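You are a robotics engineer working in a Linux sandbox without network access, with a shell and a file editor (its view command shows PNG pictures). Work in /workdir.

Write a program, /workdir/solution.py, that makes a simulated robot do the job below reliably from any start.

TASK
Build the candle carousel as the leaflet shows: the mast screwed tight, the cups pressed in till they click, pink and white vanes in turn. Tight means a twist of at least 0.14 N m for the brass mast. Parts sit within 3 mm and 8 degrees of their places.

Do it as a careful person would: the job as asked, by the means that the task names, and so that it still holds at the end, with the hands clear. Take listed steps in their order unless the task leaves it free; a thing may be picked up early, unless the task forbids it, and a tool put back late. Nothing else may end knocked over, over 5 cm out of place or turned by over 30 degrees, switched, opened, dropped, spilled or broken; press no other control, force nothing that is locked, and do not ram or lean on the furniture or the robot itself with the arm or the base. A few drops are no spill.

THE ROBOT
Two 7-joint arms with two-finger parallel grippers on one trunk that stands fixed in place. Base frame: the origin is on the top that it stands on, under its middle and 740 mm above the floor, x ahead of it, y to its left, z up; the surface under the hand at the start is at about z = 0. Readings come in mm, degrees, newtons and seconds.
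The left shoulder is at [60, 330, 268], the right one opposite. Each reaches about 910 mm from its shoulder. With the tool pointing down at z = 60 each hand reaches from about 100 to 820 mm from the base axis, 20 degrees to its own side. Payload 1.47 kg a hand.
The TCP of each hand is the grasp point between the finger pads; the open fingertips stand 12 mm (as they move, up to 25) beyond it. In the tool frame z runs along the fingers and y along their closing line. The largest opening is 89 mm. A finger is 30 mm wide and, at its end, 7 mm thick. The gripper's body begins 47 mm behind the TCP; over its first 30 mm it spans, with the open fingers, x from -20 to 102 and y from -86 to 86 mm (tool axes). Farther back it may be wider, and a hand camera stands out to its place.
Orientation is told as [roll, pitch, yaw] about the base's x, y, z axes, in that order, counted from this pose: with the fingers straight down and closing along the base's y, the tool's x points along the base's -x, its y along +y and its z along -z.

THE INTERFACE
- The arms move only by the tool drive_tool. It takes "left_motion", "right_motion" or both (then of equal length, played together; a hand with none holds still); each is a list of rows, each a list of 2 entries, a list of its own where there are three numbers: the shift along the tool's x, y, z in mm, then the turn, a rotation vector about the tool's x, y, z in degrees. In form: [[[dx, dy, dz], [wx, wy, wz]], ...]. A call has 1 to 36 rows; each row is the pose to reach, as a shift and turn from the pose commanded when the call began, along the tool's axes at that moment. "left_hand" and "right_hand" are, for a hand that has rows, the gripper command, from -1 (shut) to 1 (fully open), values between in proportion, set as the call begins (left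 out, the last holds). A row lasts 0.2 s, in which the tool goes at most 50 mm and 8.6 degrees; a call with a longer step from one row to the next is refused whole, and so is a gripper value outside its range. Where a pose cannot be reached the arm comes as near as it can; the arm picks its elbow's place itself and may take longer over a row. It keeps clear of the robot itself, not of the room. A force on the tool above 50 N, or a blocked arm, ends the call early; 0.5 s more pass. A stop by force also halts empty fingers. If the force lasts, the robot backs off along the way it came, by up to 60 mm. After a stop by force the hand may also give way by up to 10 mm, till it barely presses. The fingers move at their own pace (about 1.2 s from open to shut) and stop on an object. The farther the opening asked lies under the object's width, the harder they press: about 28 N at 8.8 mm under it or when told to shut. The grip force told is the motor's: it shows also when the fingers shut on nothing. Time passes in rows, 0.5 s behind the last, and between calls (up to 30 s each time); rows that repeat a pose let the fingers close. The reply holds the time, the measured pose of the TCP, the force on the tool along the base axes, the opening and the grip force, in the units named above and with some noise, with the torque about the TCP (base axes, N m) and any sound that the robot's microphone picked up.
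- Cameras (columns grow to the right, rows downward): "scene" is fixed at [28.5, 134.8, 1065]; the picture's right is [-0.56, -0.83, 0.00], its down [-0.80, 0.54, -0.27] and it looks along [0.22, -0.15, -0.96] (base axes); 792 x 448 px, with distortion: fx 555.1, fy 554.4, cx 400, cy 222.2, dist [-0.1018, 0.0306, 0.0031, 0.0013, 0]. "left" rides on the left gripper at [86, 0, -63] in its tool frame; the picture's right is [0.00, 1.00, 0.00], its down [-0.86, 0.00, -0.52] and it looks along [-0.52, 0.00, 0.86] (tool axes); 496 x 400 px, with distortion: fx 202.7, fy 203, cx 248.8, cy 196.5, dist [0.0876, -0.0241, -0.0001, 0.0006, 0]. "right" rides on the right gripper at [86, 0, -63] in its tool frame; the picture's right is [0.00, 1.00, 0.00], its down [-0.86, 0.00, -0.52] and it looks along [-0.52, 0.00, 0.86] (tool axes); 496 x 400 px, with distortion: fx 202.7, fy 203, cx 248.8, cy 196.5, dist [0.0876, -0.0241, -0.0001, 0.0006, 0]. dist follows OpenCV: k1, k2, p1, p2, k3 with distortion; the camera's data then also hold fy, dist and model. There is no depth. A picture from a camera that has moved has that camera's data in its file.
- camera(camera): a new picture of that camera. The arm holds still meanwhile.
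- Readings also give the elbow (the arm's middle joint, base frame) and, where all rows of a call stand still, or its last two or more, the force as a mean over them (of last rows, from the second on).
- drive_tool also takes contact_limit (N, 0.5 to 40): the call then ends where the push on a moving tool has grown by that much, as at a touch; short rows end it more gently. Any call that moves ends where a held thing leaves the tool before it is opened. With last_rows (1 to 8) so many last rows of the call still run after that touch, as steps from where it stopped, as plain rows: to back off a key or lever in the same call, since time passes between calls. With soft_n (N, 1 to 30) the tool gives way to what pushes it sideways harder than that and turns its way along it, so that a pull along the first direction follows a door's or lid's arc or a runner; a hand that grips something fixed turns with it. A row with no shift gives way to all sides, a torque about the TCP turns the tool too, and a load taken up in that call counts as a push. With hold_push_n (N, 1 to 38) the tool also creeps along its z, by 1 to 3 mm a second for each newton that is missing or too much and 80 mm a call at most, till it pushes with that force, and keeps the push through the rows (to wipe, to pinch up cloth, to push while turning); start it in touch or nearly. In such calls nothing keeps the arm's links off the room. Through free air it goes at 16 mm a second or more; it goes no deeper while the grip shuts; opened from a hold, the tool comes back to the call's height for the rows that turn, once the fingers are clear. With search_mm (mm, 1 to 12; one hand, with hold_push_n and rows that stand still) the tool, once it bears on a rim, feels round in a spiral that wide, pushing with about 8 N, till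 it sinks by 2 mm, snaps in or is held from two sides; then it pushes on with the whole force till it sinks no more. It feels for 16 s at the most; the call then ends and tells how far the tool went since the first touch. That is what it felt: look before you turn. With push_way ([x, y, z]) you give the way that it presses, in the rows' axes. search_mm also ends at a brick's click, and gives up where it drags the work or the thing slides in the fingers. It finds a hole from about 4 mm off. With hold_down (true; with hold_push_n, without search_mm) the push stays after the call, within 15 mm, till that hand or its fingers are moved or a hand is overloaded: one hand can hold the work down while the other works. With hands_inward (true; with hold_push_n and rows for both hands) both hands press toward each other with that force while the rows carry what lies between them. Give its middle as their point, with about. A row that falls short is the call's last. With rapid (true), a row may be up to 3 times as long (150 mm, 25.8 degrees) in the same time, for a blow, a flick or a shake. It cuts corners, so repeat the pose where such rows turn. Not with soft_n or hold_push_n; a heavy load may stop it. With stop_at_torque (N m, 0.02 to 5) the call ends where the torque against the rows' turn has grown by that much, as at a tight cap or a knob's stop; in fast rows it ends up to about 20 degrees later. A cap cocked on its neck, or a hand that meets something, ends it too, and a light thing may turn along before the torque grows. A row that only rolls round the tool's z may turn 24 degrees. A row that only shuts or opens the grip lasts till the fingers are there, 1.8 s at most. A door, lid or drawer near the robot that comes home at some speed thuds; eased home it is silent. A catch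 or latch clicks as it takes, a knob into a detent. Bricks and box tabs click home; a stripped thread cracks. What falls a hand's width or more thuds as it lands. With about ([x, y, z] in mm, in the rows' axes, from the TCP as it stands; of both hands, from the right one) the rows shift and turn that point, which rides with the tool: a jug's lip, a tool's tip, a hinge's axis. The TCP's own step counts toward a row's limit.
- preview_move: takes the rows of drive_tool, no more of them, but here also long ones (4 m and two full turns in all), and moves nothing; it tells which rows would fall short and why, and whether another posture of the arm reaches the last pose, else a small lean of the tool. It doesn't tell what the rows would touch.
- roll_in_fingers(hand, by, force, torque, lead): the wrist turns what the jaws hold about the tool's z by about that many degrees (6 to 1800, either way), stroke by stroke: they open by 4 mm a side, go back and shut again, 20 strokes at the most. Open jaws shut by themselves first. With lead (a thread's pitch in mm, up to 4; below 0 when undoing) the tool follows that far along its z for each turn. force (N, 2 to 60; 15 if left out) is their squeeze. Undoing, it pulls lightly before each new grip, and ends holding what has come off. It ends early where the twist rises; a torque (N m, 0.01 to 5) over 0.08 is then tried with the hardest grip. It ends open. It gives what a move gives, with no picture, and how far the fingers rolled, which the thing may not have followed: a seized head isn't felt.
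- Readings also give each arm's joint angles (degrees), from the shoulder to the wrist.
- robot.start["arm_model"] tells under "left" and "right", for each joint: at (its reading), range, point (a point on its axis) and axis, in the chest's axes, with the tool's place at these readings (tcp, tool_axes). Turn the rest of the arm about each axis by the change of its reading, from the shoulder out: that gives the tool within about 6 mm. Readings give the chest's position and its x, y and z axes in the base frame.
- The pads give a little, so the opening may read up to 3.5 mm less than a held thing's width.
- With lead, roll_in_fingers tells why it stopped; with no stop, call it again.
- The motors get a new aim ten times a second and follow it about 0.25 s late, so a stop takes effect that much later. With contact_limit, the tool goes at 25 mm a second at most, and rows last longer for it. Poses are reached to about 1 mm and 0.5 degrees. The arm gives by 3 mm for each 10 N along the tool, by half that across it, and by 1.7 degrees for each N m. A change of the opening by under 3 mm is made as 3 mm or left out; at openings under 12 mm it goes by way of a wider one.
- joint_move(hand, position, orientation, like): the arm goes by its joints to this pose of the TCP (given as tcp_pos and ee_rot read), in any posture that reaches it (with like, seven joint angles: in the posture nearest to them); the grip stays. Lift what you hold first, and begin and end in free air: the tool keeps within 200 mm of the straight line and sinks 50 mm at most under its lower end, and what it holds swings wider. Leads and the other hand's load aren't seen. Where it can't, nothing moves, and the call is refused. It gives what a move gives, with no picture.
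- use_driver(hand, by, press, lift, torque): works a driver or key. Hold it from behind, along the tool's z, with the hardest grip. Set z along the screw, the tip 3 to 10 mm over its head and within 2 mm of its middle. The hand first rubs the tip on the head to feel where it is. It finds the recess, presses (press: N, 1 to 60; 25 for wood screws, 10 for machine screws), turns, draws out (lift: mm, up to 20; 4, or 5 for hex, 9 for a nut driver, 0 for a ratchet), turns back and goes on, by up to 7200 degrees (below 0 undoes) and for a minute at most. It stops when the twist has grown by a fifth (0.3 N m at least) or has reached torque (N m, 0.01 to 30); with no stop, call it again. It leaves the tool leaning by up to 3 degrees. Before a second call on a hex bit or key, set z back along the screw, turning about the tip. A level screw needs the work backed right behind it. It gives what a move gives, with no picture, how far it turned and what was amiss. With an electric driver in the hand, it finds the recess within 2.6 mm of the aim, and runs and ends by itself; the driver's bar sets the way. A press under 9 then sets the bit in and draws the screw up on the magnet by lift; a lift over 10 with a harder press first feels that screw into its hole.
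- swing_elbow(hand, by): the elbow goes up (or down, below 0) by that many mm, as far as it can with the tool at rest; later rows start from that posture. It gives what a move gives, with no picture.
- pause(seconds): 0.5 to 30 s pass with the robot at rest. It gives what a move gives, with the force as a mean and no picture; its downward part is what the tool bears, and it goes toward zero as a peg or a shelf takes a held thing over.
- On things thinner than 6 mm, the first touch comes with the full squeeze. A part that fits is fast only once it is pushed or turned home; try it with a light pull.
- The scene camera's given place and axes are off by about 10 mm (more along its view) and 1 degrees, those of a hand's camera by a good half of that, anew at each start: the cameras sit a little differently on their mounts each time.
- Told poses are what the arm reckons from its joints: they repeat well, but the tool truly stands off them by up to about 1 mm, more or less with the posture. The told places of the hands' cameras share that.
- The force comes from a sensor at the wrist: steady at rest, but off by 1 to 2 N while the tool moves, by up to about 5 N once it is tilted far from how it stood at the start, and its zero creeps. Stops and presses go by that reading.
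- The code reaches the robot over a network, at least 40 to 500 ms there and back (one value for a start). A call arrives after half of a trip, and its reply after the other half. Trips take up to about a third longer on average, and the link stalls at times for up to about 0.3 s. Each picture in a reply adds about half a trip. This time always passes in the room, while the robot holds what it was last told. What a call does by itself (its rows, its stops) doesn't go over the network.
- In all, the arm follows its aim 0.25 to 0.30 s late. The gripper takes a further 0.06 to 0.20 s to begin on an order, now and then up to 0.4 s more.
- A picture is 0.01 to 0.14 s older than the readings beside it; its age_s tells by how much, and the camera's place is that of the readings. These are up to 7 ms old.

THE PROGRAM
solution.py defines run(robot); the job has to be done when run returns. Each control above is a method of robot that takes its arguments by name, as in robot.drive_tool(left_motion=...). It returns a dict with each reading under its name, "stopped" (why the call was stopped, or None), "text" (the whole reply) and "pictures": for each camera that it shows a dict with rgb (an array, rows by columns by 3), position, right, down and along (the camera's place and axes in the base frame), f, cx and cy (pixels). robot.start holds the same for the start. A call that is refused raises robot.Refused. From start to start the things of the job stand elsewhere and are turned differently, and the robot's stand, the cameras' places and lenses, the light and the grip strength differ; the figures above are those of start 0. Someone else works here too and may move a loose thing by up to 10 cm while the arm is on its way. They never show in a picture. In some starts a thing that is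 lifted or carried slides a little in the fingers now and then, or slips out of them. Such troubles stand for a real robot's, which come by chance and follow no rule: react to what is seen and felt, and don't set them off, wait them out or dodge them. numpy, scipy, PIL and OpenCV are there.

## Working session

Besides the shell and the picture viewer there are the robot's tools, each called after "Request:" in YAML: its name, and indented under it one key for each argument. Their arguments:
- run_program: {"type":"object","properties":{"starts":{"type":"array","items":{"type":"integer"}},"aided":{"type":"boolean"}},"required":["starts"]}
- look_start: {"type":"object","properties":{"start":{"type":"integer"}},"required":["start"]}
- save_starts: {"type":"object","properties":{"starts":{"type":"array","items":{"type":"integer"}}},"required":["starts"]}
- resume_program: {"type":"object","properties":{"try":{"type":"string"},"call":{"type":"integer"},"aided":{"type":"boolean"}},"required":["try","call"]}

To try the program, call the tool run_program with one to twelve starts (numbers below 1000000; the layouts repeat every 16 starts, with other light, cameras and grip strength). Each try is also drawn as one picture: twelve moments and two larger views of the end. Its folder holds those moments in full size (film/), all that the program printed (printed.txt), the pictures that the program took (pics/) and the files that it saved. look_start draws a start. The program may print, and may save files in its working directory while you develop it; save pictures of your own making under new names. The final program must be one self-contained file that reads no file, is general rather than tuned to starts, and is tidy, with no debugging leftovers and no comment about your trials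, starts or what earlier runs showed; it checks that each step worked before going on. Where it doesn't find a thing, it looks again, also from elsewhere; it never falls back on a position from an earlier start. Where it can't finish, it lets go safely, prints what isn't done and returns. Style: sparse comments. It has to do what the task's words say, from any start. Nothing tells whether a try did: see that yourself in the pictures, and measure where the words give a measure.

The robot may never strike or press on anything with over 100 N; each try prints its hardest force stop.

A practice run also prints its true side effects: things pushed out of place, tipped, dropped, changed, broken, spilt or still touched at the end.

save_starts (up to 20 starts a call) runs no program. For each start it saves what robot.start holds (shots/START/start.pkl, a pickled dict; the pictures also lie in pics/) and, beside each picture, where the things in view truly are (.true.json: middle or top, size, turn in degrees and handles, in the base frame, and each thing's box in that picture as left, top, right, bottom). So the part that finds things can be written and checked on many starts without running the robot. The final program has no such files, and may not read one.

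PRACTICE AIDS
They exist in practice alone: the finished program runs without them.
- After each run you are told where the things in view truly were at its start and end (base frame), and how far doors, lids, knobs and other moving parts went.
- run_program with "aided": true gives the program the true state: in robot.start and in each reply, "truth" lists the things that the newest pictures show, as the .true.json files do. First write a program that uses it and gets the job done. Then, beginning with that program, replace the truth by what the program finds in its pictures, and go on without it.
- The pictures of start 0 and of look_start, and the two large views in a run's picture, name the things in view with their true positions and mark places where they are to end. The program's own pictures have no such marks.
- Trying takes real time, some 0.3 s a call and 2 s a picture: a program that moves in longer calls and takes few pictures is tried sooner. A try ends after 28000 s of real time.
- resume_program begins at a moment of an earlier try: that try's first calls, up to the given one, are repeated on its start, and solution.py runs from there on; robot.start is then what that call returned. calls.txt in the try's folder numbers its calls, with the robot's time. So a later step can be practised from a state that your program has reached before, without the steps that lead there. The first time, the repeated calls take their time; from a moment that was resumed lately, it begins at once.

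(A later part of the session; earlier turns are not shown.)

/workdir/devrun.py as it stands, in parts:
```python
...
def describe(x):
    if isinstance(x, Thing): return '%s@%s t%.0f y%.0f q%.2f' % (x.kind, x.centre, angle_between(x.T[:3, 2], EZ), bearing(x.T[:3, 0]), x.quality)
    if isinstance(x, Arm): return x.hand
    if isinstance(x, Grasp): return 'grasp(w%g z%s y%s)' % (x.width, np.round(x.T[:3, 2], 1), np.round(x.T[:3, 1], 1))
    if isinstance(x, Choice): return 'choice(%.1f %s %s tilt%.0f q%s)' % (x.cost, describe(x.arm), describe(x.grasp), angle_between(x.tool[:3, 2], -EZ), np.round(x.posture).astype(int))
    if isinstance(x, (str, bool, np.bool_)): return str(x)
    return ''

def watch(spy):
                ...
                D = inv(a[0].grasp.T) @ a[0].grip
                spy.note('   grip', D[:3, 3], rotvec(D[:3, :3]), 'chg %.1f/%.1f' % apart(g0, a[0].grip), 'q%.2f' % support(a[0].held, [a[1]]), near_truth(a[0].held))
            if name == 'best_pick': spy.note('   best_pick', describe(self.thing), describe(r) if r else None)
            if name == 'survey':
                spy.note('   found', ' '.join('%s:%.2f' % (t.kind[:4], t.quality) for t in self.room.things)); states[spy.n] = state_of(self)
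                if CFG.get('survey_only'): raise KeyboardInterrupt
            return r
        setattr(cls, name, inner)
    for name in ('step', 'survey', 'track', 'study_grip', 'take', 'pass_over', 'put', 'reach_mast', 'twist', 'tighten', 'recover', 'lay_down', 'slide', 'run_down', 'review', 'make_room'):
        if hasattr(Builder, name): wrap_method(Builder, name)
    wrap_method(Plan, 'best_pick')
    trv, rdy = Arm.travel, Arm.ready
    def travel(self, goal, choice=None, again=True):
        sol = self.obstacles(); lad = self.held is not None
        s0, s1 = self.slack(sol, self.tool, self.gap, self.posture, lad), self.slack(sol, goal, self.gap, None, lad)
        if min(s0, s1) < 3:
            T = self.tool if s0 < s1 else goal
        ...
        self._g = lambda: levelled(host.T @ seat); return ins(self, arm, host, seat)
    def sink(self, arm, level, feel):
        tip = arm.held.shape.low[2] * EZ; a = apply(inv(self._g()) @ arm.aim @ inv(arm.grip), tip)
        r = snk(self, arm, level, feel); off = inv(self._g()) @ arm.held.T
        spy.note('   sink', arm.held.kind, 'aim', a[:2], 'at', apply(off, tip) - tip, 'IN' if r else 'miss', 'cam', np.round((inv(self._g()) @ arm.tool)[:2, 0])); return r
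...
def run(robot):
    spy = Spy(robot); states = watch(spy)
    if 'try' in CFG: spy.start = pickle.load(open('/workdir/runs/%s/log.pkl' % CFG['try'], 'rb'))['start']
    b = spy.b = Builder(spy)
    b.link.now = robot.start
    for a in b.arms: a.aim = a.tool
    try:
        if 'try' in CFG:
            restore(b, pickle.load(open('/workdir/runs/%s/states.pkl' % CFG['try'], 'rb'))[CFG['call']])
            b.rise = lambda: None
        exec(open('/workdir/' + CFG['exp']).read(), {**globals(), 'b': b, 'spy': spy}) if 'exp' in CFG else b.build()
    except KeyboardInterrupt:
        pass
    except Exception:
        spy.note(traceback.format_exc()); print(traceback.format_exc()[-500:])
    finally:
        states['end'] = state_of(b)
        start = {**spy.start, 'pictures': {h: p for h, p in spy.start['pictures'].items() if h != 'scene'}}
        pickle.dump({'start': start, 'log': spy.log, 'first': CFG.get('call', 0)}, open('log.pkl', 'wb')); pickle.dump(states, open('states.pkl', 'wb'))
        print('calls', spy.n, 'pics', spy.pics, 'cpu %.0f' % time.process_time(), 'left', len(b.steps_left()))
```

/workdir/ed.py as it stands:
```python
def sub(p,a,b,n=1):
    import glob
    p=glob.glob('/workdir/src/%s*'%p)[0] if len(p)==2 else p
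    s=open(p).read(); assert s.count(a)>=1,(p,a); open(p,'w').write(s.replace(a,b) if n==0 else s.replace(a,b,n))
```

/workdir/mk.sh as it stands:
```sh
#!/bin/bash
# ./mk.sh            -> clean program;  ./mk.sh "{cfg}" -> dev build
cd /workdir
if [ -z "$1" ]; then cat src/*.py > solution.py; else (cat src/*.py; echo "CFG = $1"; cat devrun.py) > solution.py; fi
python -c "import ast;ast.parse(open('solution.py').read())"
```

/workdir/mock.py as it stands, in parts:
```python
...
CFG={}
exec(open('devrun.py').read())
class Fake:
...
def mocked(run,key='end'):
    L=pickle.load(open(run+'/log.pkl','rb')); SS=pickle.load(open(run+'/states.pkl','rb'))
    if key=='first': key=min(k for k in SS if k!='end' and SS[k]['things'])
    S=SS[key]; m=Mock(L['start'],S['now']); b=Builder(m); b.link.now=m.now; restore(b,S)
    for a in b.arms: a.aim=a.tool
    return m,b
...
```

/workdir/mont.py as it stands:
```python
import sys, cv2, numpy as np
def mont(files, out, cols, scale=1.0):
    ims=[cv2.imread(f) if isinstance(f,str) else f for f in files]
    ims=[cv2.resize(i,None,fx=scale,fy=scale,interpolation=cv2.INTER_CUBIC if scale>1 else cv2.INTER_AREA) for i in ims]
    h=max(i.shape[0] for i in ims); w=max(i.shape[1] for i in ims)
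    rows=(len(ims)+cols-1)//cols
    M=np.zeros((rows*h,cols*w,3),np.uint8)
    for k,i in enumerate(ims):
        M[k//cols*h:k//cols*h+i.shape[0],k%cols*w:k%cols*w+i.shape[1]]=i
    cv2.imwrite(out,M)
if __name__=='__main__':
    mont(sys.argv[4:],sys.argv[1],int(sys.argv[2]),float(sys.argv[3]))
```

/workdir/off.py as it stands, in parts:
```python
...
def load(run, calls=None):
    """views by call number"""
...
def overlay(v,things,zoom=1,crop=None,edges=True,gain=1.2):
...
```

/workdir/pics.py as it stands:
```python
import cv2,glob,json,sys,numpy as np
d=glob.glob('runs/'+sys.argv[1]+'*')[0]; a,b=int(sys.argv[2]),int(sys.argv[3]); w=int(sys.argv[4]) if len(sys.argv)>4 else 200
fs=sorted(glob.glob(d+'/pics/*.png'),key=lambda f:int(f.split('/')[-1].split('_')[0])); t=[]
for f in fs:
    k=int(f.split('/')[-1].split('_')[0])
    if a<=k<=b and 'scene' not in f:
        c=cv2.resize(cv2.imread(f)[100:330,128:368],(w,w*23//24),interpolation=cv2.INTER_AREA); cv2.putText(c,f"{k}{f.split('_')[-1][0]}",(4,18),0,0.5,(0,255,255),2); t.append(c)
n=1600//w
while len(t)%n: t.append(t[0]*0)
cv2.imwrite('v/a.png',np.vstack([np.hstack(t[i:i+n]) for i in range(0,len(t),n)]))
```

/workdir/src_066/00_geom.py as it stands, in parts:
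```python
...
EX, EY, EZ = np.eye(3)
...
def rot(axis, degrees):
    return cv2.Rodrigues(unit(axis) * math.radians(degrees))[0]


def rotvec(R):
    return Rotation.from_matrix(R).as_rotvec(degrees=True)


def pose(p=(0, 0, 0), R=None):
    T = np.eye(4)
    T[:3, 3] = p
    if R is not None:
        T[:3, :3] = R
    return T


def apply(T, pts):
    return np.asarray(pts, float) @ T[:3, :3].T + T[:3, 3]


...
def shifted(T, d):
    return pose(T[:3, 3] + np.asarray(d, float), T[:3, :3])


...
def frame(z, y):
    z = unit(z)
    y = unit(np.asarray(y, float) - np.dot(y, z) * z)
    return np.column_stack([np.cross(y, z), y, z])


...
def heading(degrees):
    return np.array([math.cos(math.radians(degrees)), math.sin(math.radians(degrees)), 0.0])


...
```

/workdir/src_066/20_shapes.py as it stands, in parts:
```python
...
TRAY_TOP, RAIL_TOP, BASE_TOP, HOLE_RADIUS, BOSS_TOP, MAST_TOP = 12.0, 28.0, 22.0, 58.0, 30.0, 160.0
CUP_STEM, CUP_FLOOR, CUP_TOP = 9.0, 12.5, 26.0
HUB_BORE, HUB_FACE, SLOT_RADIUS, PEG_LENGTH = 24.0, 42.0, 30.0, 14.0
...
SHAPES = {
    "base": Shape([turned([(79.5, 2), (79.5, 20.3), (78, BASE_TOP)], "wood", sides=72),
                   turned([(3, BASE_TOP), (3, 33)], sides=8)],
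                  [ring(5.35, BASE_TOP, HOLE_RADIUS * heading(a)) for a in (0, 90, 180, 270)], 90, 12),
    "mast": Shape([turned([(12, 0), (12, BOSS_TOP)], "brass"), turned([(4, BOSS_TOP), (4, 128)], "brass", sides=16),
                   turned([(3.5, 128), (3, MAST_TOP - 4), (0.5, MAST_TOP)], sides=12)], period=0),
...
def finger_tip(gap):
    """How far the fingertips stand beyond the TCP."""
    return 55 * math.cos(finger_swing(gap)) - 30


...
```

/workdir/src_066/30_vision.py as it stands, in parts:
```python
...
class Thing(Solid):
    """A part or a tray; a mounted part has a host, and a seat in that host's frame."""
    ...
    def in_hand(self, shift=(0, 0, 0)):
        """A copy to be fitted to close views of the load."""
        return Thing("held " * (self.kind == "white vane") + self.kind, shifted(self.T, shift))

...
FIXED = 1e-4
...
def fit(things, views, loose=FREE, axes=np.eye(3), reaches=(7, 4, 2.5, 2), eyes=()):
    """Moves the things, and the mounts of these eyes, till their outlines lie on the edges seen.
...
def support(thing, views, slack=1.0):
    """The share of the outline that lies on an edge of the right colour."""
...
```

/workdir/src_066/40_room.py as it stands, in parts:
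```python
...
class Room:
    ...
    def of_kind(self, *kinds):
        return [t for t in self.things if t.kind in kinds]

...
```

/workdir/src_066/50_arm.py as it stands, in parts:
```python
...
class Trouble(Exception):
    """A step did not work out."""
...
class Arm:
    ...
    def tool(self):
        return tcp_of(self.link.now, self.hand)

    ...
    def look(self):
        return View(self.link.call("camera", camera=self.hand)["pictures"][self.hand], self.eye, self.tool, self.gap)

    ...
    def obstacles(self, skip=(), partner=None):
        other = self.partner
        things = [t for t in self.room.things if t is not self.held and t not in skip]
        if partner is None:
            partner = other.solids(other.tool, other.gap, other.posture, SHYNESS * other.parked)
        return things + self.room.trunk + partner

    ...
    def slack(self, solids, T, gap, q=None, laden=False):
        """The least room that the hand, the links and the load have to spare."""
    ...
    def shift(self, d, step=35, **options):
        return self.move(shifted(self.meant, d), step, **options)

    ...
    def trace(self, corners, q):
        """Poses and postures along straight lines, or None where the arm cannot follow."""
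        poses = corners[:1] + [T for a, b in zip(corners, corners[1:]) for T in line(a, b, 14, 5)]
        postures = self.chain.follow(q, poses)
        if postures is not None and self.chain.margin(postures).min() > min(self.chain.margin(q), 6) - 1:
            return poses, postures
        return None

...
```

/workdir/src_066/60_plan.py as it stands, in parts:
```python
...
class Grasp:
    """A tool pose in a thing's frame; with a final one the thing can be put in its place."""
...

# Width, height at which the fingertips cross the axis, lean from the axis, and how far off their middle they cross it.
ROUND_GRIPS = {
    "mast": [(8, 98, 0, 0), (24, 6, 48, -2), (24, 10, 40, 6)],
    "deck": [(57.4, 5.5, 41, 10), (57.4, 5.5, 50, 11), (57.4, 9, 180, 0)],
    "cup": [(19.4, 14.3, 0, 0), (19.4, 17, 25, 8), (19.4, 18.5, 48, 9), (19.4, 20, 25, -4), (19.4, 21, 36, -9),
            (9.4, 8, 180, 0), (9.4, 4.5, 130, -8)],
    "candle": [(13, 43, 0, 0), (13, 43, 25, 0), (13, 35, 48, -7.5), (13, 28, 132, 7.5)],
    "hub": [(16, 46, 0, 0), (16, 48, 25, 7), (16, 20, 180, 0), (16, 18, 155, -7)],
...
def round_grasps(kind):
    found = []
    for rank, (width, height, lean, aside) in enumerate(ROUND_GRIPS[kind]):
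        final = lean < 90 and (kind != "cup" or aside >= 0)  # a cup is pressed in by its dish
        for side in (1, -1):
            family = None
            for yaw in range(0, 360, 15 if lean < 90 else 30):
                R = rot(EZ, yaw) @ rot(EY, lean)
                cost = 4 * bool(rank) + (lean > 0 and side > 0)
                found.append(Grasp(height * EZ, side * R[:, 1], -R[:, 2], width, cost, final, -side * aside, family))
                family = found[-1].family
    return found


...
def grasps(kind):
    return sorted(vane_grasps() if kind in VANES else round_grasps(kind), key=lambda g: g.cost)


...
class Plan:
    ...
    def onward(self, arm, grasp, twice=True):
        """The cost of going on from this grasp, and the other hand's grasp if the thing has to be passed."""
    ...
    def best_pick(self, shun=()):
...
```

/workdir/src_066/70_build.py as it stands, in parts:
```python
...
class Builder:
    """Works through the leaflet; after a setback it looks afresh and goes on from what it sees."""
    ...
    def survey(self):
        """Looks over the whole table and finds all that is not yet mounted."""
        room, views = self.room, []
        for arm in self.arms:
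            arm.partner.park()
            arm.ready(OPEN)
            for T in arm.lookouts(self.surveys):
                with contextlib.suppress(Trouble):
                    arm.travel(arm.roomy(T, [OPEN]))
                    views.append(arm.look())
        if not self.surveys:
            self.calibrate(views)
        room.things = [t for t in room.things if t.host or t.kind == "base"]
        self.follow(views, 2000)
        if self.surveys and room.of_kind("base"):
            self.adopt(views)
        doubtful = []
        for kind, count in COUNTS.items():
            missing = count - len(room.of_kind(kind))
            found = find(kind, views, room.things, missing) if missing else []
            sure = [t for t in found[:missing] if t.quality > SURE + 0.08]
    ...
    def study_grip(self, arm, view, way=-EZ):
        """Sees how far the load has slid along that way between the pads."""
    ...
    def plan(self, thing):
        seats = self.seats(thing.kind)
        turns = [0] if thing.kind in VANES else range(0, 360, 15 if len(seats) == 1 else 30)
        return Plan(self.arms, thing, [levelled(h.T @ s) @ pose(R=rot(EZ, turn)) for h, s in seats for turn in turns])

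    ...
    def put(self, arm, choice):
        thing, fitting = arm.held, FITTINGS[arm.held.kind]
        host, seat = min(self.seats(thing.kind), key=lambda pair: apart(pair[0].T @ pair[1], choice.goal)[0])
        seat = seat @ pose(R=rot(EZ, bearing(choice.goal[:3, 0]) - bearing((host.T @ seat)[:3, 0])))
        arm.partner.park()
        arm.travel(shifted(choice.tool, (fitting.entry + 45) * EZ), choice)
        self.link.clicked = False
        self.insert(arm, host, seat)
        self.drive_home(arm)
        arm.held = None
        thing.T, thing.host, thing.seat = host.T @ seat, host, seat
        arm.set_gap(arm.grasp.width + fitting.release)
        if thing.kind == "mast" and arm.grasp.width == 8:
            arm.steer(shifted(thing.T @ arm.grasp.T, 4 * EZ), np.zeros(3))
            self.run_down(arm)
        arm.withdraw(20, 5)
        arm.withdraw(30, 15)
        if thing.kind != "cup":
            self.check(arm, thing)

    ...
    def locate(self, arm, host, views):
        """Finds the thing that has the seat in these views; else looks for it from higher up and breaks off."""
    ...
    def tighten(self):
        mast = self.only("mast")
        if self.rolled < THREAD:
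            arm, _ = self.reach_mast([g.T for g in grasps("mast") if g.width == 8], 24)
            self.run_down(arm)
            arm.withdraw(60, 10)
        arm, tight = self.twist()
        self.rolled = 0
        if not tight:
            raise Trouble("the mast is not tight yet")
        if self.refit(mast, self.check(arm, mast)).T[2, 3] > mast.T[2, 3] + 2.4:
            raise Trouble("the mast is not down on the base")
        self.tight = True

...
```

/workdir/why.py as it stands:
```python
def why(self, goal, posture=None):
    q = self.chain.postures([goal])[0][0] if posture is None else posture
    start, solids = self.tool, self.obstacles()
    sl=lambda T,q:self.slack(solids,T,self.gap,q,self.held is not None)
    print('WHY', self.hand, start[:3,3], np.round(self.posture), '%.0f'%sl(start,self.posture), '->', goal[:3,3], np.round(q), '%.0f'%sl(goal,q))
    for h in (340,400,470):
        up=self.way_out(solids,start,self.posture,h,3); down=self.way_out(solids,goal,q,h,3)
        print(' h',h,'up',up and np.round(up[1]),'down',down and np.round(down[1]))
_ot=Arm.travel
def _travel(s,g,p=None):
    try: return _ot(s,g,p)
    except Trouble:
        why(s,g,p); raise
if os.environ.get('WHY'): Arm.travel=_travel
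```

View /workdir/v/a.png

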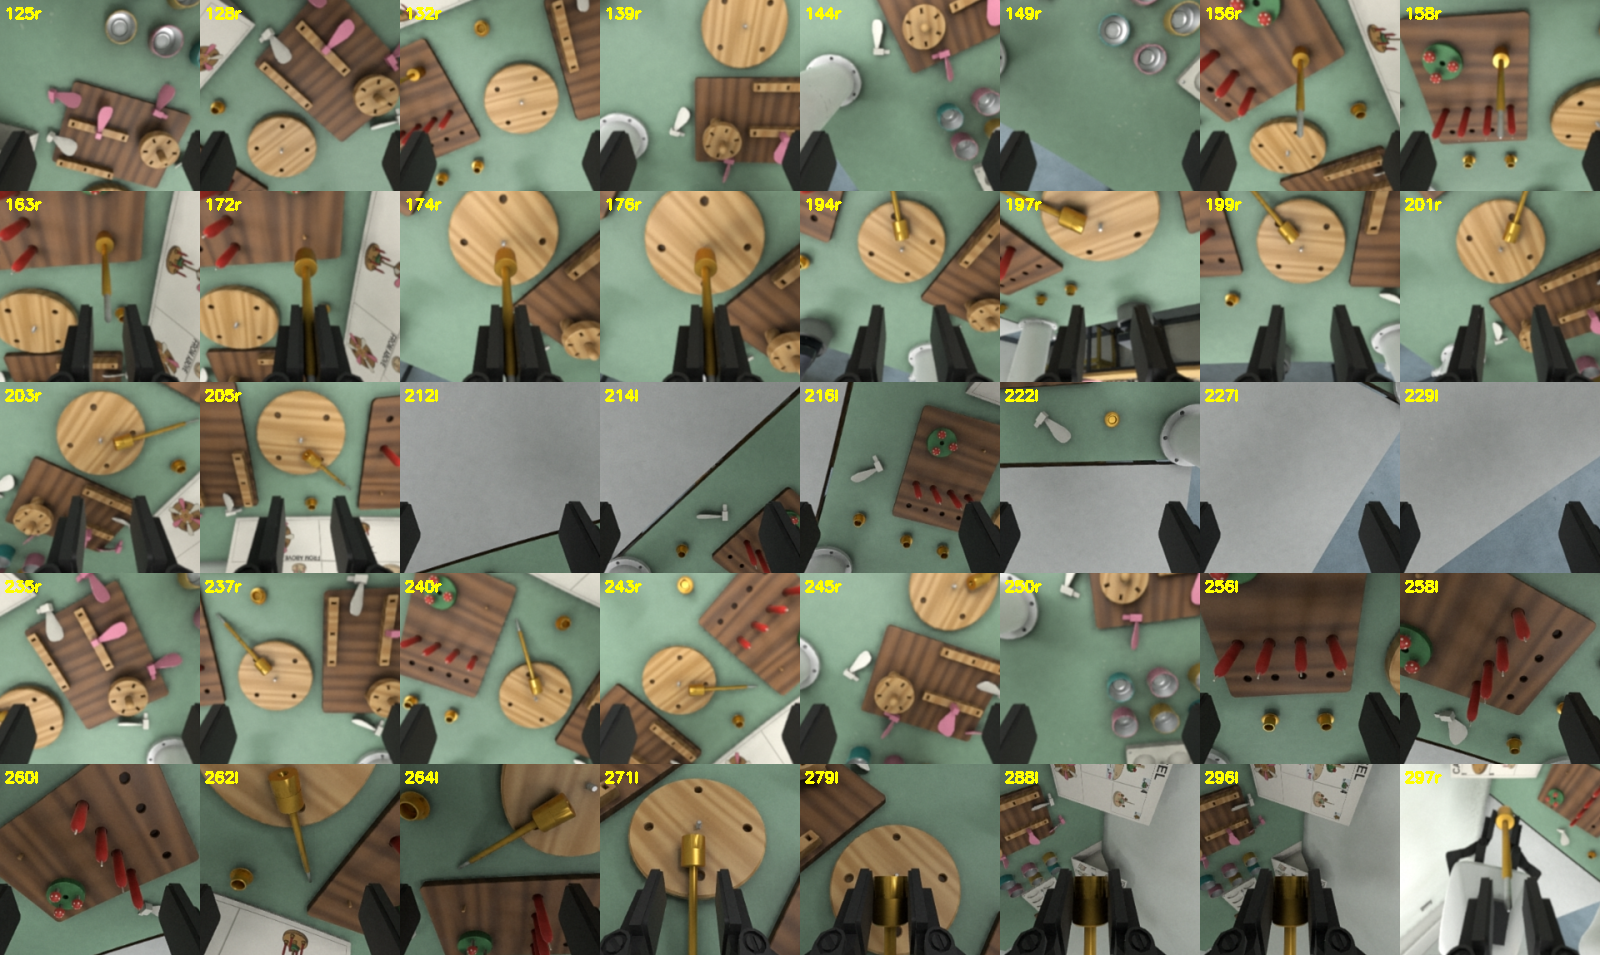

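```bash
cd /workdir && cat off.py; cat t99.py | head -40; cat tr.sh
```

```text
import glob as _g
for _f in sorted(_g.glob('/workdir/src/*.py')): exec(compile(open(_f).read(),_f,'exec'))
import pickle,time,glob,sys,json
from mont import mont
np.set_printoptions(suppress=True,precision=2,linewidth=170)
def load(run, calls=None):
    """views by call number"""
    run=glob.glob('/workdir/runs/'+run+'*')[0]
    L=pickle.load(open(run+'/log.pkl','rb')); SS=pickle.load(open(run+'/states.pkl','rb')); now=L['start']; out={}
    eyes={h:Eye() for h in HANDS}
    for h,k in zip(HANDS,SS['end']['arms']): eyes[h].fix,eyes[h].cast=k[:2]
    files=iter([x for x in sorted(glob.glob(run+'/pics/*.png'),key=lambda x:int(x.split('/')[-1].split('_')[0])) if 'scene' not in x and '/000_' not in x])
    first=L.get('first',0)
    for k,(n,kw,r) in enumerate(L['log'],first+1):
        if 'left_tcp_pos' in r: now=r
        if n=='camera':
            h=kw['camera']; f=next(files)
            if calls is None or k in calls:
                v=View({**r['pictures'][h],'rgb':cv2.imread(f)[...,::-1]},eyes[h],tcp_of(now,h),now[h+'_finger_gap']); v.hand=h; v.now=now; v.call=k; v.truth=r.get('truth'); out[k]=v
    return SS,out
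def things_of(S):
    T=[Thing(k[0],k[1]) for k in S['things']]
    for t, k in zip(T, S['things']): t.quality, t.host, t.seat = k[2], None if k[3] is None else T[k[3]], k[4]
    return T
def overlay(v,things,zoom=1,crop=None,edges=True,gain=1.2):
    im=(255*(v.rgb[...,::-1]/255.)**(1/gain)).astype(np.uint8)
    o=np.zeros(2)
    if crop is not None:
        c=v.project(crop[0]); r=crop[1]; o=np.clip(np.round(c-r),0,v.size-2*r).astype(int); im=im[o[1]:o[1]+2*r,o[0]:o[0]+2*r]
    im=cv2.resize(im,None,fx=zoom,fy=zoom,interpolation=cv2.INTER_CUBIC)
    for t in things:
        p,n,c=outline(v,t.shape,t.T)
        if len(p)==0: continue
        for u in v.project(apply(t.T,p)):
            u=(u-o+.5)*zoom-.5
            if abs(u).max()<5000: cv2.circle(im,(int(round(u[0])),int(round(u[1]))),0 if zoom<3 else 1,(255,0,0),-1)
    return im
def wire(v,pieces,T,im,col=(0,0,255)):
    for p in pieces:
        c,_=cv2.findContours(v.draw([p],T),cv2.RETR_LIST,cv2.CHAIN_APPROX_NONE); cv2.drawContours(im,c,-1,col,1)
    return im
PAL=dict(mat=(0,90,0),white=(255,255,255),pink=(255,100,255),red=(0,0,255),brass=(0,220,255),wood=(90,160,220),walnut=(30,50,110),green=(0,255,0))
def classes(v):
    im=np.zeros(v.rgb.shape,np.uint8)+60
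    for k,c in PAL.items(): im[v.score(k)>127]=c
    im[v.blind>0]=(120,0,0); return im
exec(open('off.py').read())
for run,n in (('063_start138',755),('062_start125',880)):
    L=pickle.load(open('runs/%s/log.pkl'%run,'rb')); c=Chain(L['start'],'left')
    for k in (n-1,n,n+1):
        r=L['log'][k-1][2]; print(k,r['left_joint angles'],r['left_elbow'],r['right_tcp_pos'],r['stopped'],{a:b for a,b in r.items() if 'reach' in a})
    print(c.low,c.high)
#!/bin/bash
# ./tr.sh RUN s|a|e from to [width] : s = summary, e = events only, a = all calls (between call numbers)
f=$(ls -d runs/$1*| head -1)/trace.txt
awk -v a=${3:-0} -v b=${4:-99999} '/^# /{n=$2} n>=a&&n<=b{ if ($0 ~ /^# /) print; else print n": "$0}' $f | 
case $2 in
 s) grep -v "^#" | grep -v "best_pick\|>> recover\|found";;
 e) grep "TROUBLE\|>> take\|>> pass\|>> lay\|>> survey\|False\|Trace\|Error\|found" | sed -E 's/@\[[^]]*\]//; s/ q\[.*//; s/grasp\(//; s/ z\[.*\]\)//';;
 a) grep -v " cam \|best_pick" | sed -E 's/ drive / /; s/\((left|right) hand\)//; s/TOUCH.*/TOUCH/';;
esac | sed -E 's/  +/ /g; s/\[ /[/g; s/ \]/]/g' | cut -c1-${5:-150}
```

```bash
cd /workdir && cat > t101.py <<'E'
exec(open('off.py').read())
t=[]
for run,calls in (('069_start202',(168,170,172)),):
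    SS,V=load(run,calls)
    for k,v in V.items():
        u=[u for u in v.truth if 'mast' in u['name']][0]
        R=np.eye(3) if k==168 else v.tool[:3,:3]@V[168].tool[:3,:3].T
        m=Thing('mast',pose(np.array(u['centre'],float),R)@pose(-SHAPES['mast'].centre))
        asT=v.tool@inv(pose([0,0,98+finger_tip(8)],V[168].tool[:3,:3]))
        a=Thing('mast',asT)
        print(k,u['centre'],a.centre,'true q',support(m,[v]),'as taken',support(a,[v]))
        t.append(overlay(v,[a],5,(apply(a.T,20*EZ),40)))
        closing=v.tool[:3,1]; axes=frame(-EZ+0.01*v.tool[:3,2]-closing*np.dot(closing,-EZ),closing)
        for loose in ((FIXED, 0.3, 4, FIXED, FIXED, FIXED), (1, 0.3, 3, FIXED, 5, FIXED),(1,1,FIXED,FIXED,5,FIXED)):
            b=Thing('mast',asT); fit([b],[v],loose,axes); D=inv(asT)@b.T; print('   ',D[:3,3],rotvec(D[:3,:3]),b.quality)
            if loose[2]==3: t.append(overlay(v,[b],5,(apply(a.T,20*EZ),40)))
cv2.imwrite('v/a.png',np.vstack([np.hstack(t[::2]),np.hstack(t[1::2])]))
E
python t101.py
```

```text
168 [458.0, 315.0, 162.0] [459.2  313.9  162.22] true q 0.5239193337756811 as taken 0.5043909674722505
    [-0.41 -0.01 -0.91] [-0.  0.  0.] 0.5636530312163966
    [-0.46 -2.83 -3.7 ] [-2.1  -0.03 -0.  ] 0.6760366388111789
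    [-0.64 -1.33  0.01] [-0.96 -0.01  0.  ] 0.6313532886580453
170 [354.0, 133.0, 163.0] [354.37 132.8  162.25] true q 0.5916169699650952 as taken 0.5839147686122763
    [ 0.33 -0.02 -0.78] [-0. -0.  0.] 0.6609294584379766
    [ 0.38 -2.27 -3.78] [-1.43 -0.02  0.  ] 0.7370853570649076
    [ 0.54 -0.65  0.01] [-0.41 -0.01 -0.  ] 0.6761905755352032
172 [355.0, 134.0, 139.0] [354.77 133.6  138.85] true q 0.5868759492622181 as taken 0.6561858950882591
    [ 0.1  -0.06 -1.61] [-0. -0.  0.] 0.6793400210259176
    [ 0.1  -2.57 -4.98] [-1.7  -0.02 -0.  ] 0.7689685659692376
    [ 0.15 -0.52  0.  ] [-0.36 -0.01 -0.  ] 0.6646661249278684
```

View /workdir/v/a.png

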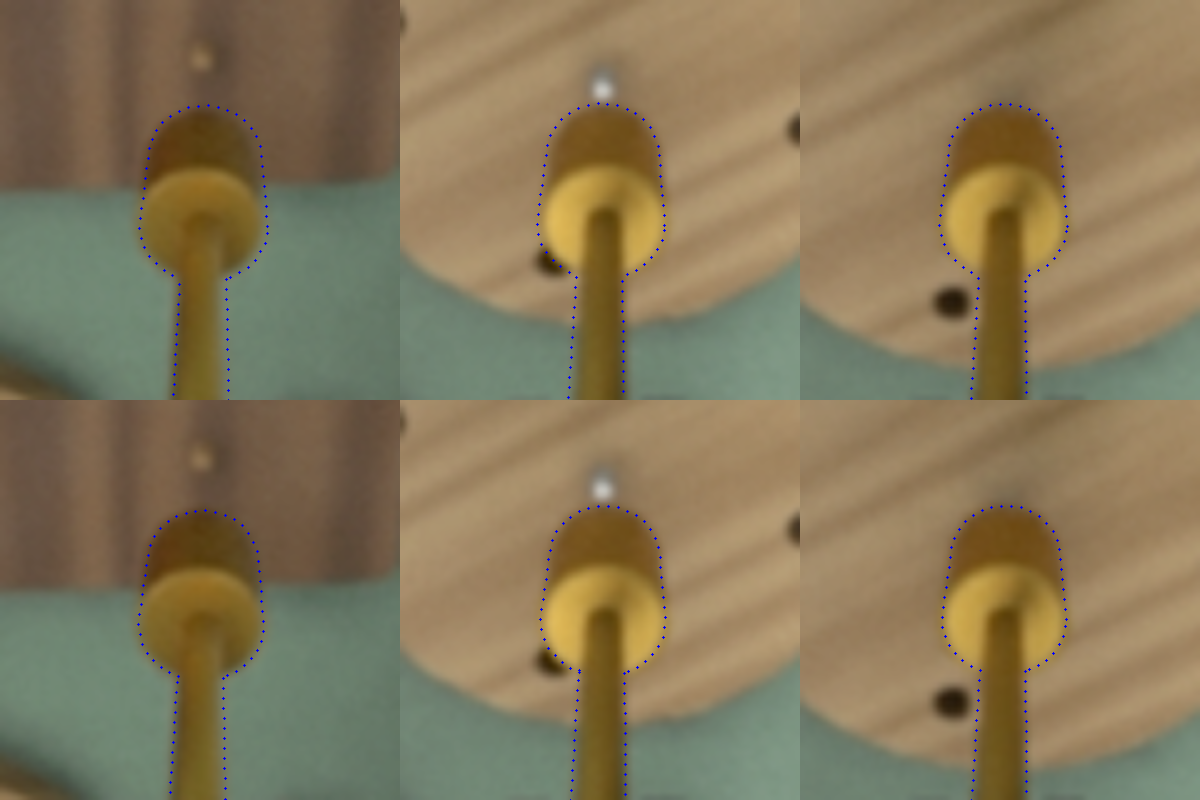

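```bash
cd /workdir && python - <<'E'
import glob,re,collections,numpy as np
D=collections.defaultdict(list); A=collections.defaultdict(list)
for f in sorted(glob.glob('runs/0[4-6]*/trace.txt')):
    if int(f[5:8])<45: continue
    L=open(f).read().split('\n'); g=''
    for i,l in enumerate(L):
        if l.startswith('   grip'): g=l
        if l.startswith('   sink'):
            kind=l[8:].split(' aim')[0].split()[-1]
            at=[float(x) for x in re.search(r'at \[(.*?)\]',l).group(1).split()]
            A[kind,'IN' in l].append(at[2])
            m=re.search(r'TRUE \[(.*?)\]',g)
            if m: D[kind].append([float(x) for x in m.group(1).split()])
np.set_printoptions(precision=1,suppress=True,linewidth=200)
for k,v in D.items():
    v=np.array(v); print(k,len(v),'z err pct',np.percentile(v[:,2],[0,5,50,95,100]),'xy',np.percentile(np.hypot(v[:,0],v[:,1]),[50,95,100]))
for k,v in sorted(A.items()): print(k,len(v),np.percentile(v,[0,5,50,95,100]) if k[1] else np.sort(v))
E
grep -h "Setback" runs/05[2-9]*/printed.txt runs/06[0-7]*/printed.txt | sed -E 's/(pink|white) //; s/(left|right) arm/arm/' | sort | uniq -c | sort -rn
```

```text
mast 35 z err pct [-6.8 -6.8  0.5  3.5  6.8] xy [0.8 1.7 1.8]
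deck 31 z err pct [-1.5 -1.3 -0.3  0.6  1. ] xy [0.7 1.4 1.7]
cup 77 z err pct [-2.8 -1.6 -0.4  0.6  1.3] xy [0.9 1.9 3.1]
candle 141 z err pct [-19.1  -9.2  -5.1  -3.9  -2.2] xy [0.9 2.4 6.3]
hub 29 z err pct [-1.5 -1.2 -0.3  0.7  1.4] xy [0.6 1.4 1.9]
vane 234 z err pct [-8.  -6.4 -0.5  1.3  3.8] xy [ 1.1 21.9 22.6]
('candle', False) 36 [ 7.4 10.7 10.8 11.4 11.5 11.8 12.1 12.1 12.6 12.7 12.7 12.8 12.8 12.9 12.9 13.  13.1 13.3 13.3 13.6 13.6 13.6 13.8 13.9 14.  14.1 14.1 14.2 14.3 15.5 16.1 16.1 17.4 17.5 17.6 18.5]
('candle', True) 169 [-1.4 -0.4  0.8  2.9  6.1]
('cup', False) 14 [ 4.1  4.5  5.5  6.4  6.9  7.9  8.4  8.6  8.7  8.7  8.7  9.4  9.7 11.3]
('cup', True) 184 [-2.9 -0.4  1.7  3.3  5.2]
('deck', False) 6 [  9.6  10.7  98.4  98.7 100.1 100.1]
('deck', True) 45 [-0.9 -0.1  0.7  7.   9.8]
('hub', False) 1 [19.3]
('hub', True) 42 [-0.7 -0.7  0.5  1.6  6.7]
('mast', False) 4 [10.3 10.5 11.1 14.9]
('mast', True) 45 [0.  1.9 4.  5.8 6.5]
('vane', False) 71 [-8.1 -8.  -8.  -7.9 -7.7 -7.7 -7.6 -7.6 -7.5 -7.5 -7.5 -7.5 -7.5 -7.5 -7.3 -7.3 -7.2 -7.2 -7.2 -7.1 -7.  -6.9 -6.9 -6.9 -6.9 -6.9 -6.8 -6.8 -6.8 -6.8 -6.7 -6.7 -6.7 -6.6 -6.5 -6.4  6.8  7.6  8.3
  9.   9.1  9.4  9.4  9.6  9.7  9.9  9.9  9.9  9.9 10.  10.1 10.1 10.1 10.1 10.1 10.2 10.3 10.3 10.3 10.4 10.4 10.5 10.6 10.6 10.7 10.8 10.8 10.8 10.9 16.5 19.8]
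('vane', True) 254 [-3.7 -3.1 -0.7  1.3  5.8]
     26 Setback: the vane left the fingers.
     17 Setback: the vane has to be taken afresh.
     14 Setback: the arm fell short.
     14 Setback: no vane is found where it can be taken.
     10 Setback: the cup left the fingers.
      9 Setback: the fingers did not close on the cup.
      9 Setback: the cup has to be taken afresh.
      8 Setback: the carousel is not where it was.
      6 Setback: the candle left the fingers.
      6 Setback: the arm finds no free way.
      5 Setback: the cup has been moved.
      4 Setback: the cup does not click.
      3 Setback: the vane does not go in.
      3 Setback: the mast left the fingers.
      2 Setback: the mast is not seen in its place.
      2 Setback: the hub is not where it was.
      2 Setback: the deck left the fingers.
      2 Setback: the deck has been moved.
      2 Setback: the candle has to be taken afresh.
      2 Setback: the arm was stopped: stopped in row 3 (right hand): the held thing left the tool; the commanded pose is now the measured one.
      1 Setback: the hub left the fingers.
      1 Setback: the fingertips did not touch down by the vane.
      1 Setback: the fingers met something beside the vane.
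      1 Setback: the fingers did not close on the vane.
      1 Setback: the deck is not where it was.
      1 Setback: the deck does not go in.
      1 Setback: the cup is not where it was.
      1 Setback: the candle is not where it was.
      1 Setback: the candle does not go in.
      1 Setback: no mast is found where it can be taken.
```

```bash
cd /workdir && python pics.py 067_start215 505 600 200; awk '$1>=425 && $1<=500{printf "%s:%s:%s ", $1,$2,substr($4,1,3)}' runs/067_start215/calls.txt; echo; python - <<'E'
import glob,json,numpy as np
for f in sorted(glob.glob('/workdir/runs/067_start215/pics/*.json'),key=lambda f:int(f.split('/')[-1].split('_')[0])):
    k=int(f.split('/')[-1].split('_')[0])
    if 480<=k<=600 and 'scene' not in f: j=json.load(open(f)); print(f.split('/')[-1][:-5],np.round(j['position']),end='; ')
E
```

```text
425:914.3:joi 426:915.6:dri 427:915.8:cam 428:917.4:dri 429:918.9:joi 430:920.4:joi 431:922.0:dri 432:922.2:cam 433:924.0:dri 434:925.7:joi 435:927.0:dri 436:927.3:cam 437:942.8:dri 438:944.7:joi 439:946.5:joi 440:948.4:joi 441:950.5:dri 442:950.7:cam 443:953.6:dri 444:953.8:cam 445:957.1:dri 446:961.1:dri 447:965.1:dri 448:965.3:cam 449:967.5:dri 450:968.6:dri 451:969.7:dri 452:972.0:dri 453:974.0:dri 454:976.1:dri 455:977.6:dri 456:977.9:cam 457:981.8:dri 458:983.6:joi 459:985.4:joi 460:987.1:joi 461:988.9:joi 462:990.6:joi 463:992.6:joi 464:992.8:cam 465:994.9:dri 466:997.0:joi 467:998.7:joi 468:1000.5:joi 469:1001.6:dri 470:1003.1:dri 471:1003.4:cam 472:1003.7:cam 473:1005.6:dri 474:1006.7:dri 475:1007.8:dri 476:1009.8:dri 477:1011.7:dri 478:1013.2:dri 479:1015.2:dri 480:1016.7:dri 481:1016.9:cam 482:1022.1:dri 483:1025.7:dri 484:1025.9:cam 485:1028.1:dri 486:1028.3:cam 487:1029.8:dri 488:1031.0:dri 489:1032.1:dri 490:1033.2:dri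 491:1034.4:dri 492:1037.2:dri 493:1039.2:dri 494:1040.5:dri 495:1041.8:dri 496:1043.2:dri 497:1044.7:dri 498:1046.6:dri 499:1048.1:dri 500:1050.9:dri 
482_right [ 251. -506.  365.]; 489_right [255.  90. 179.]; 491_right [152.  87. 179.]; 495_right [231. -20. 181.]; 503_right [227. -35. 195.]; 511_right [ 392. -110.  553.]; 519_right [ 392. -110.  553.]; 520_left [357. 103. 466.]; 529_left [383.  62. 444.]; 532_left [456.  -2. 170.]; 534_left [457.  -2. 144.]; 552_left [314. 158. 174.]; 554_left [266.  74. 174.]; 558_left [181. 238. 163.]; 566_left [182. 238. 172.]; 569_left [389. -86. 169.]; 571_left [390. -86. 142.]; 591_left [179.  25. 174.]; 597_left [ 95. -24. 174.]; 
```

View /workdir/v/a.png

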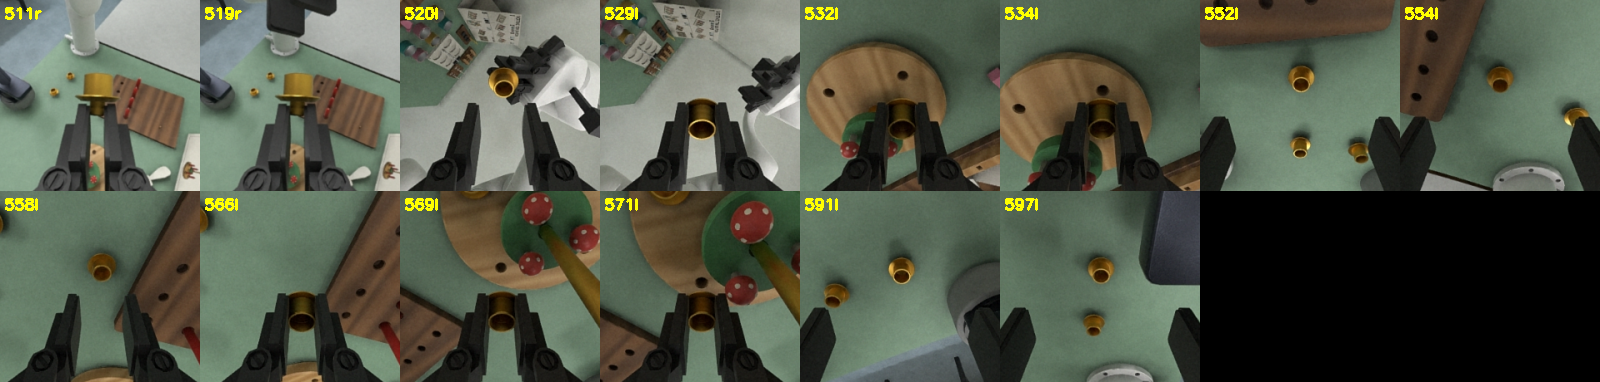

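```bash
cd /workdir && python - <<'E'
from ed import sub
sub('60','''# Width, height at which the fingertips cross the axis, lean from the axis, and how far off their middle they cross it.
ROUND_GRIPS = {
    "mast": [(8, 98, 0, 0), (24, 6, 48, -2), (24, 10, 40, 6)],
    "deck": [(57.4, 5.5, 41, 10), (57.4, 5.5, 50, 11), (57.4, 9, 180, 0)],
    "cup": [(19.4, 14.3, 0, 0), (19.4, 17, 25, 8), (19.4, 18.5, 48, 9), (19.4, 20, 25, -4), (19.4, 21, 36, -9),
            (9.4, 8, 180, 0), (9.4, 4.5, 130, -8)],
''','''# Width, height at which the fingertips cross the axis, lean from the axis, how far off their middle they cross it, and
# how far they reach on from there if they do.
ROUND_GRIPS = {
    "mast": [(8, 98, 0, 0), (24, 6, 48, -2), (24, 10, 40, 6), (24, 15, 90, 0, 5.5), (8, 49, 90, 0, 4.5)],
    "deck": [(57.4, 5.5, 41, 10), (57.4, 5.5, 50, 11), (57.4, 9, 180, 0)],
    "cup": [(19.4, 14.3, 0, 0), (19.4, 17, 25, 8), (19.4, 18.5, 48, 9), (19.4, 20, 25, -4), (19.4, 21, 36, -9),
            (9.4, 8, 180, 0), (9.4, 7.7, 118, -15, 3.4), (9.4, 8, 130, -14, 1)],
''')
sub('60','''    for rank, (width, height, lean, aside) in enumerate(ROUND_GRIPS[kind]):''','''    for rank, (width, height, lean, aside, *beyond) in enumerate(ROUND_GRIPS[kind]):''')
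sub('60','''            for yaw in range(0, 360, 15 if lean < 90 else 30):
                R = rot(EZ, yaw) @ rot(EY, lean)
                cost = 4 * bool(rank) + (lean > 0 and side > 0)
                found.append(Grasp(height * EZ, side * R[:, 1], -R[:, 2], width, cost, final, -side * aside, family))
''','''            for yaw in range(0, 360, 15 if lean <= 90 else 30):
                R = rot(EZ, yaw) @ rot(EY, lean)
                point, cost = height * EZ - sum(beyond) * R[:, 2], 4 * bool(rank) + (lean > 0 and side > 0)
                found.append(Grasp(point, side * R[:, 1], -R[:, 2], width, cost, final, -side * aside, family))
''')
sub('70','''            views.append(arm.look())
            self.study_grip(arm, views[-1], way)
            self.locate(arm, host, views)
''','''            if attempt >= 0 and arm.grasp.width == SHAFT:
                views.append(self.sound(arm, (host.T @ seat)[2, 3]))
            else:
                views.append(arm.look())
                self.study_grip(arm, views[-1], way)
            self.locate(arm, host, views)
''')
sub('70','''    def sink(self, arm, level, feel):''','''    def sound(self, arm, level):
        """Touches the mast down beside its stud to feel how low it hangs, then sees how it leans; gives that view."""
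        thing, solids = arm.held, arm.obstacles()
        drop = (level - thing.T[2, 3]) * EZ
        asides = [28 * heading(a) for a in range(0, 360, 45)]
        aside = max(asides, key=lambda d: arm.slack(solids, shifted(arm.tool, d + drop), arm.gap))
        arm.shift(aside, 12, contact_limit=5)
        if not (arm.shift(drop + 14 * EZ, 5, contact_limit=3) or arm.shift(-26 * EZ, 1.5, contact_limit=3)):
            raise Trouble("the mast does not touch the base")
        arm.grip = inv(shifted(thing.T, (level - thing.T[2, 3]) * EZ)) @ arm.tool
        arm.shift(30 * EZ, 5)
        arm.shift(-aside, 12, contact_limit=5)
        view, seen = arm.look(), thing.in_hand()
        fit([seen], [view], (1, 0.3, FIXED, FIXED, 3, FIXED), arm.tool[:3, :3])
        if seen.quality > 0.35:
            thing.T, arm.grip = seen.T, inv(seen.T) @ arm.tool
        return view

    def sink(self, arm, level, feel):''')
sub('70','''        if thing.kind == "mast" and arm.grasp.width == 8:''','''        if arm.grasp.width == SHAFT:''')
sub('70','''[g.T for g in grasps("mast") if g.width == 8]''','''[g.T for g in grasps("mast") if g.final and g.width == SHAFT]''')
sub('60','''[(8, 98, 0, 0), (24, 6, 48, -2), (24, 10, 40, 6), (24, 15, 90, 0, 5.5), (8, 49, 90, 0, 4.5)]''','''[(SHAFT, 98, 0, 0), (24, 6, 48, -2), (24, 10, 40, 6), (24, 15, 90, 0, 5.5), (SHAFT, 49, 90, 0, 4.5)]''')
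sub('20','''CUP_STEM, CUP_FLOOR, CUP_TOP = 9.0, 12.5, 26.0''','''SHAFT = 8.0  # the mast's thickness
CUP_STEM, CUP_FLOOR, CUP_TOP = 9.0, 12.5, 26.0''')
s=open('devrun.py').read()
s=s.replace("    b = spy.b = Builder(spy)\n","    if 'shots' in CFG: spy.start = pickle.load(open('/workdir/shots/%s/start.pkl' % CFG['shots'], 'rb'))\n    b = spy.b = Builder(spy)\n")
s=s.replace("'review', 'make_room')","'review', 'make_room', 'sound')")
open('devrun.py','w').write(s)
E
grep -n "width == \|\.rough(" src/*.py
cat > t102.py <<'E'
exec(open('mock.py').read())
SS=pickle.load(open('runs/069_start202/states.pkl','rb'))
keys=[k for k in SS if k!='end' and k>200]
print(keys)
for key in keys[:12]+['end']:
    m,b=mocked('runs/069_start202',key)
    t=b.room.of_kind('mast')
    if not t: continue
    t0=time.time(); p=b.plan(t[0]); c=p.best_pick()
    print(key,describe(t[0]),describe(c) if c else None, c and describe(p.onward(c.arm,c.grasp)[1]),'%.1fs'%(time.time()-t0))
E
python t102.py
```

```text
src/50_arm.py:184:                self.grasp = copy.copy(self.grasp).rough(self.gap)
src/60_plan.py:97:    return [Grasp(CUP_TOP * EZ, R[:, 1], -R[:, 2], 19.4, 10, aside=-2).rough(17) for R in turns]
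src/60_plan.py:112:            found.append(Grasp(middle, R[:, 1], R[:, 2], np.ptp(y), 12, aside=aside).rough(width))
src/60_plan.py:132:                found.append(Grasp(point, side * closing, R[:, 2], high[1] - low[1], cost, family=family).rough(2))
src/70_build.py:353:        if arm.grasp.width == SHAFT:
src/70_build.py:368:            if attempt >= 0 and arm.grasp.width == SHAFT:
src/70_build.py:571:            arm, _ = self.reach_mast([g.T for g in grasps("mast") if g.final and g.width == SHAFT], 24)
[247, 297, 353, 419, 477, 532, 579, 643, 691, 738, 797]
247 mast@[445.8  82.6  21.7] t104 y-97 q0.76 choice(11.2 right grasp(w24 z[-0.9  0.5 -0. ] y[-0.5 -0.9  0. ]) tilt15 q[  47   28    1  111   22   42 -122]) grasp(w8 z[-0. -0. -1.] y[0. 1. 0.]) 1.1s
297 mast@[448.7 118.8  22. ] t103 y-2 q0.72 choice(10.9 right grasp(w24 z[-1. -0. -0.] y[ 0. -1.  0.]) tilt14 q[  50   38    1   91   12   60 -117]) grasp(w8 z[-0. -0. -1.] y[0. 1. 0.]) 0.8s
353 mast@[448.4 118.   22.4] t103 y174 q0.76 choice(10.6 right grasp(w24 z[ 1. -0. -0.] y[0. 1. 0.]) tilt13 q[  50   37    1   93   12   58 -117]) grasp(w8 z[-0. -0. -1.] y[0. 1. 0.]) 0.8s
419 mast@[469.   59.7   7.2] t94 y82 q0.57 choice(12.9 left grasp(w8 z[-1. -0. -0.] y[ 0. -1.  0.]) tilt8 q[  32   18    3  132   14   27 -141]) grasp(w8 z[-0. -0. -1.] y[0. 1. 0.]) 0.8s
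477 mast@[471.2  59.6   7.7] t94 y91 q0.63 choice(11.9 left grasp(w8 z[-1.  -0.3 -0. ] y[ 0.3 -1.  -0. ]) tilt5 q[  36   23    0  122    1   40 -127]) grasp(w8 z[-0. -0. -1.] y[0. 1. 0.]) 1.0s
532 mast@[475.3  74.4   8. ] t94 y-70 q0.67 choice(11.9 left grasp(w8 z[ 0.7  0.7 -0. ] y[-0.7  0.7  0. ]) tilt6 q[  32   19    1  130   12   29 -134]) grasp(w8 z[-0. -0. -1.] y[0. 1. 0.]) 0.9s
579 mast@[474.2  75.6   8.4] t94 y-68 q0.61 choice(11.4 left grasp(w8 z[ 0.3  1.  -0. ] y[-1.   0.3  0. ]) tilt4 q[  33   20    0  128    7   34 -129]) grasp(w8 z[-0. -0. -1.] y[0. 1. 0.]) 0.8s
643 mast@[450.5  60.4   6.6] t94 y114 q0.56 choice(17.5 left grasp(w8 z[ 1.  -0.3 -0. ] y[0.3 1.  0. ]) tilt4 q[  37   19    0  128    3   37 -134]) grasp(w8 z[-0. -0. -1.] y[0. 1. 0.]) 0.8s
691 mast@[452.8  59.7   8.6] t95 y-61 q0.62 choice(13.0 left grasp(w8 z[-1.   0.3 -0. ] y[-0.3 -1.   0. ]) tilt5 q[  36   19    0  128    6   36 -138]) grasp(w8 z[-0. -0. -1.] y[0. 1. 0.]) 0.9s
738 mast@[489.4  54.5  11.2] t92 y-44 q0.52 choice(11.4 left grasp(w8 z[-1. -0. -0.] y[ 0. -1.  0.]) tilt5 q[  36   26    0  117   -1   43 -115]) grasp(w8 z[-0. -0. -1.] y[0. 1. 0.]) 0.8s
797 mast@[490.6  54.8   8.9] t92 y145 q0.63 choice(11.6 left grasp(w8 z[ 1. -0. -0.] y[0. 1. 0.]) tilt5 q[  36   26    0  116    0   43 -115]) grasp(w8 z[-0. -0. -1.] y[0. 1. 0.]) 0.7s
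end mast@[478.6  74.4  -2.5] t102 y33 q0.60 None None 0.2s
```

Request:
save_starts:
  starts: [215]

```text
shots/215: start.pkl, pics/000_scene.true.json, pics/000_right.true.json, pics/000_left.true.json
```

```bash
cd /workdir && ./mk.sh "{'try':'069_start202','call':168,'until':'the mast'}"
```

```text
(no output)
```

Request:
resume_program:
  try: "069_start202"
  call: 168
  aided: true

```text
start 202: the program ran to its end; ended at 491 s after 29 calls; force stops 0; side effects: none; picture: runs/071_start202/film.png
truly, at the start (base frame, mm): carousel base middle [354.0, 135.0, 17.0], turned -91.0 degrees; toadstool deck middle [449.0, 402.0, 28.0], turned -88.0 degrees; red chime candle middle [346.0, 420.0, 39.0], turned -88.0 degrees; red chime candle middle [347.0, 380.0, 39.0], turned -88.0 degrees; red chime candle middle [349.0, 340.0, 39.0], turned -88.0 degrees; red chime candle middle [351.0, 300.0, 39.0], turned -88.0 degrees; rotor hub middle [177.0, -45.0, 34.0], turned -172.0 degrees; pink vane middle [481.0, 146.0, 8.0], turned -122.0 degrees; white vane middle [467.0, -43.0, 24.0], turned 172.0 degrees; pink vane middle [510.0, -151.0, 17.0], turned 174.0 degrees; white vane middle [353.0, -56.0, 24.0], turned 76.0 degrees; pink vane middle [477.0, 59.0, 8.0], turned -136.0 degrees; white vane middle [351.0, -195.0, 16.0], turned -168.0 degrees; brass mast middle [458.0, 314.0, 92.0], turned -88.0 degrees; brass candle cup middle [345.0, 522.0, 13.0], turned -34.0 degrees; brass candle cup middle [146.0, 469.0, 13.0], turned -163.0 degrees
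truly, at the end (base frame, mm): carousel base middle [356.0, 137.0, 17.0], turned -125.0 degrees; toadstool deck middle [449.0, 402.0, 28.0], turned -88.0 degrees; red chime candle middle [346.0, 420.0, 39.0], turned -88.0 degrees; red chime candle middle [347.0, 380.0, 39.0], turned -88.0 degrees; red chime candle middle [349.0, 340.0, 39.0], turned -88.0 degrees; red chime candle middle [350.0, 300.0, 39.0], turned -88.0 degrees; rotor hub middle [177.0, -45.0, 34.0], turned -172.0 degrees; pink vane middle [481.0, 146.0, 8.0], turned -122.0 degrees; white vane middle [467.0, -43.0, 24.0], turned 172.0 degrees; pink vane middle [510.0, -151.0, 17.0], turned 174.0 degrees; white vane middle [353.0, -56.0, 24.0], turned 76.0 degrees; pink vane middle [151.0, -135.0, 8.0], turned -180.0 degrees; white vane middle [351.0, -195.0, 16.0], turned -168.0 degrees; brass mast middle [356.0, 137.0, 102.0], turned 137.0 degrees; brass candle cup middle [345.0, 522.0, 13.0], turned -34.0 degrees; brass candle cup middle [146.0, 469.0, 13.0], turned -163.0 degrees
calls 197 pics 4 cpu 2 left 18
```

```bash
cd /workdir && ./tr.sh 070 a 0 9999 190 | head -50; ./mk.sh "{'try':'069_start202','call':247,'until':'the mast'}"
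```

```text
ls: cannot access 'runs/070*': No such file or directory
awk: fatal: cannot open file `/trace.txt' for reading: No such file or directory
```

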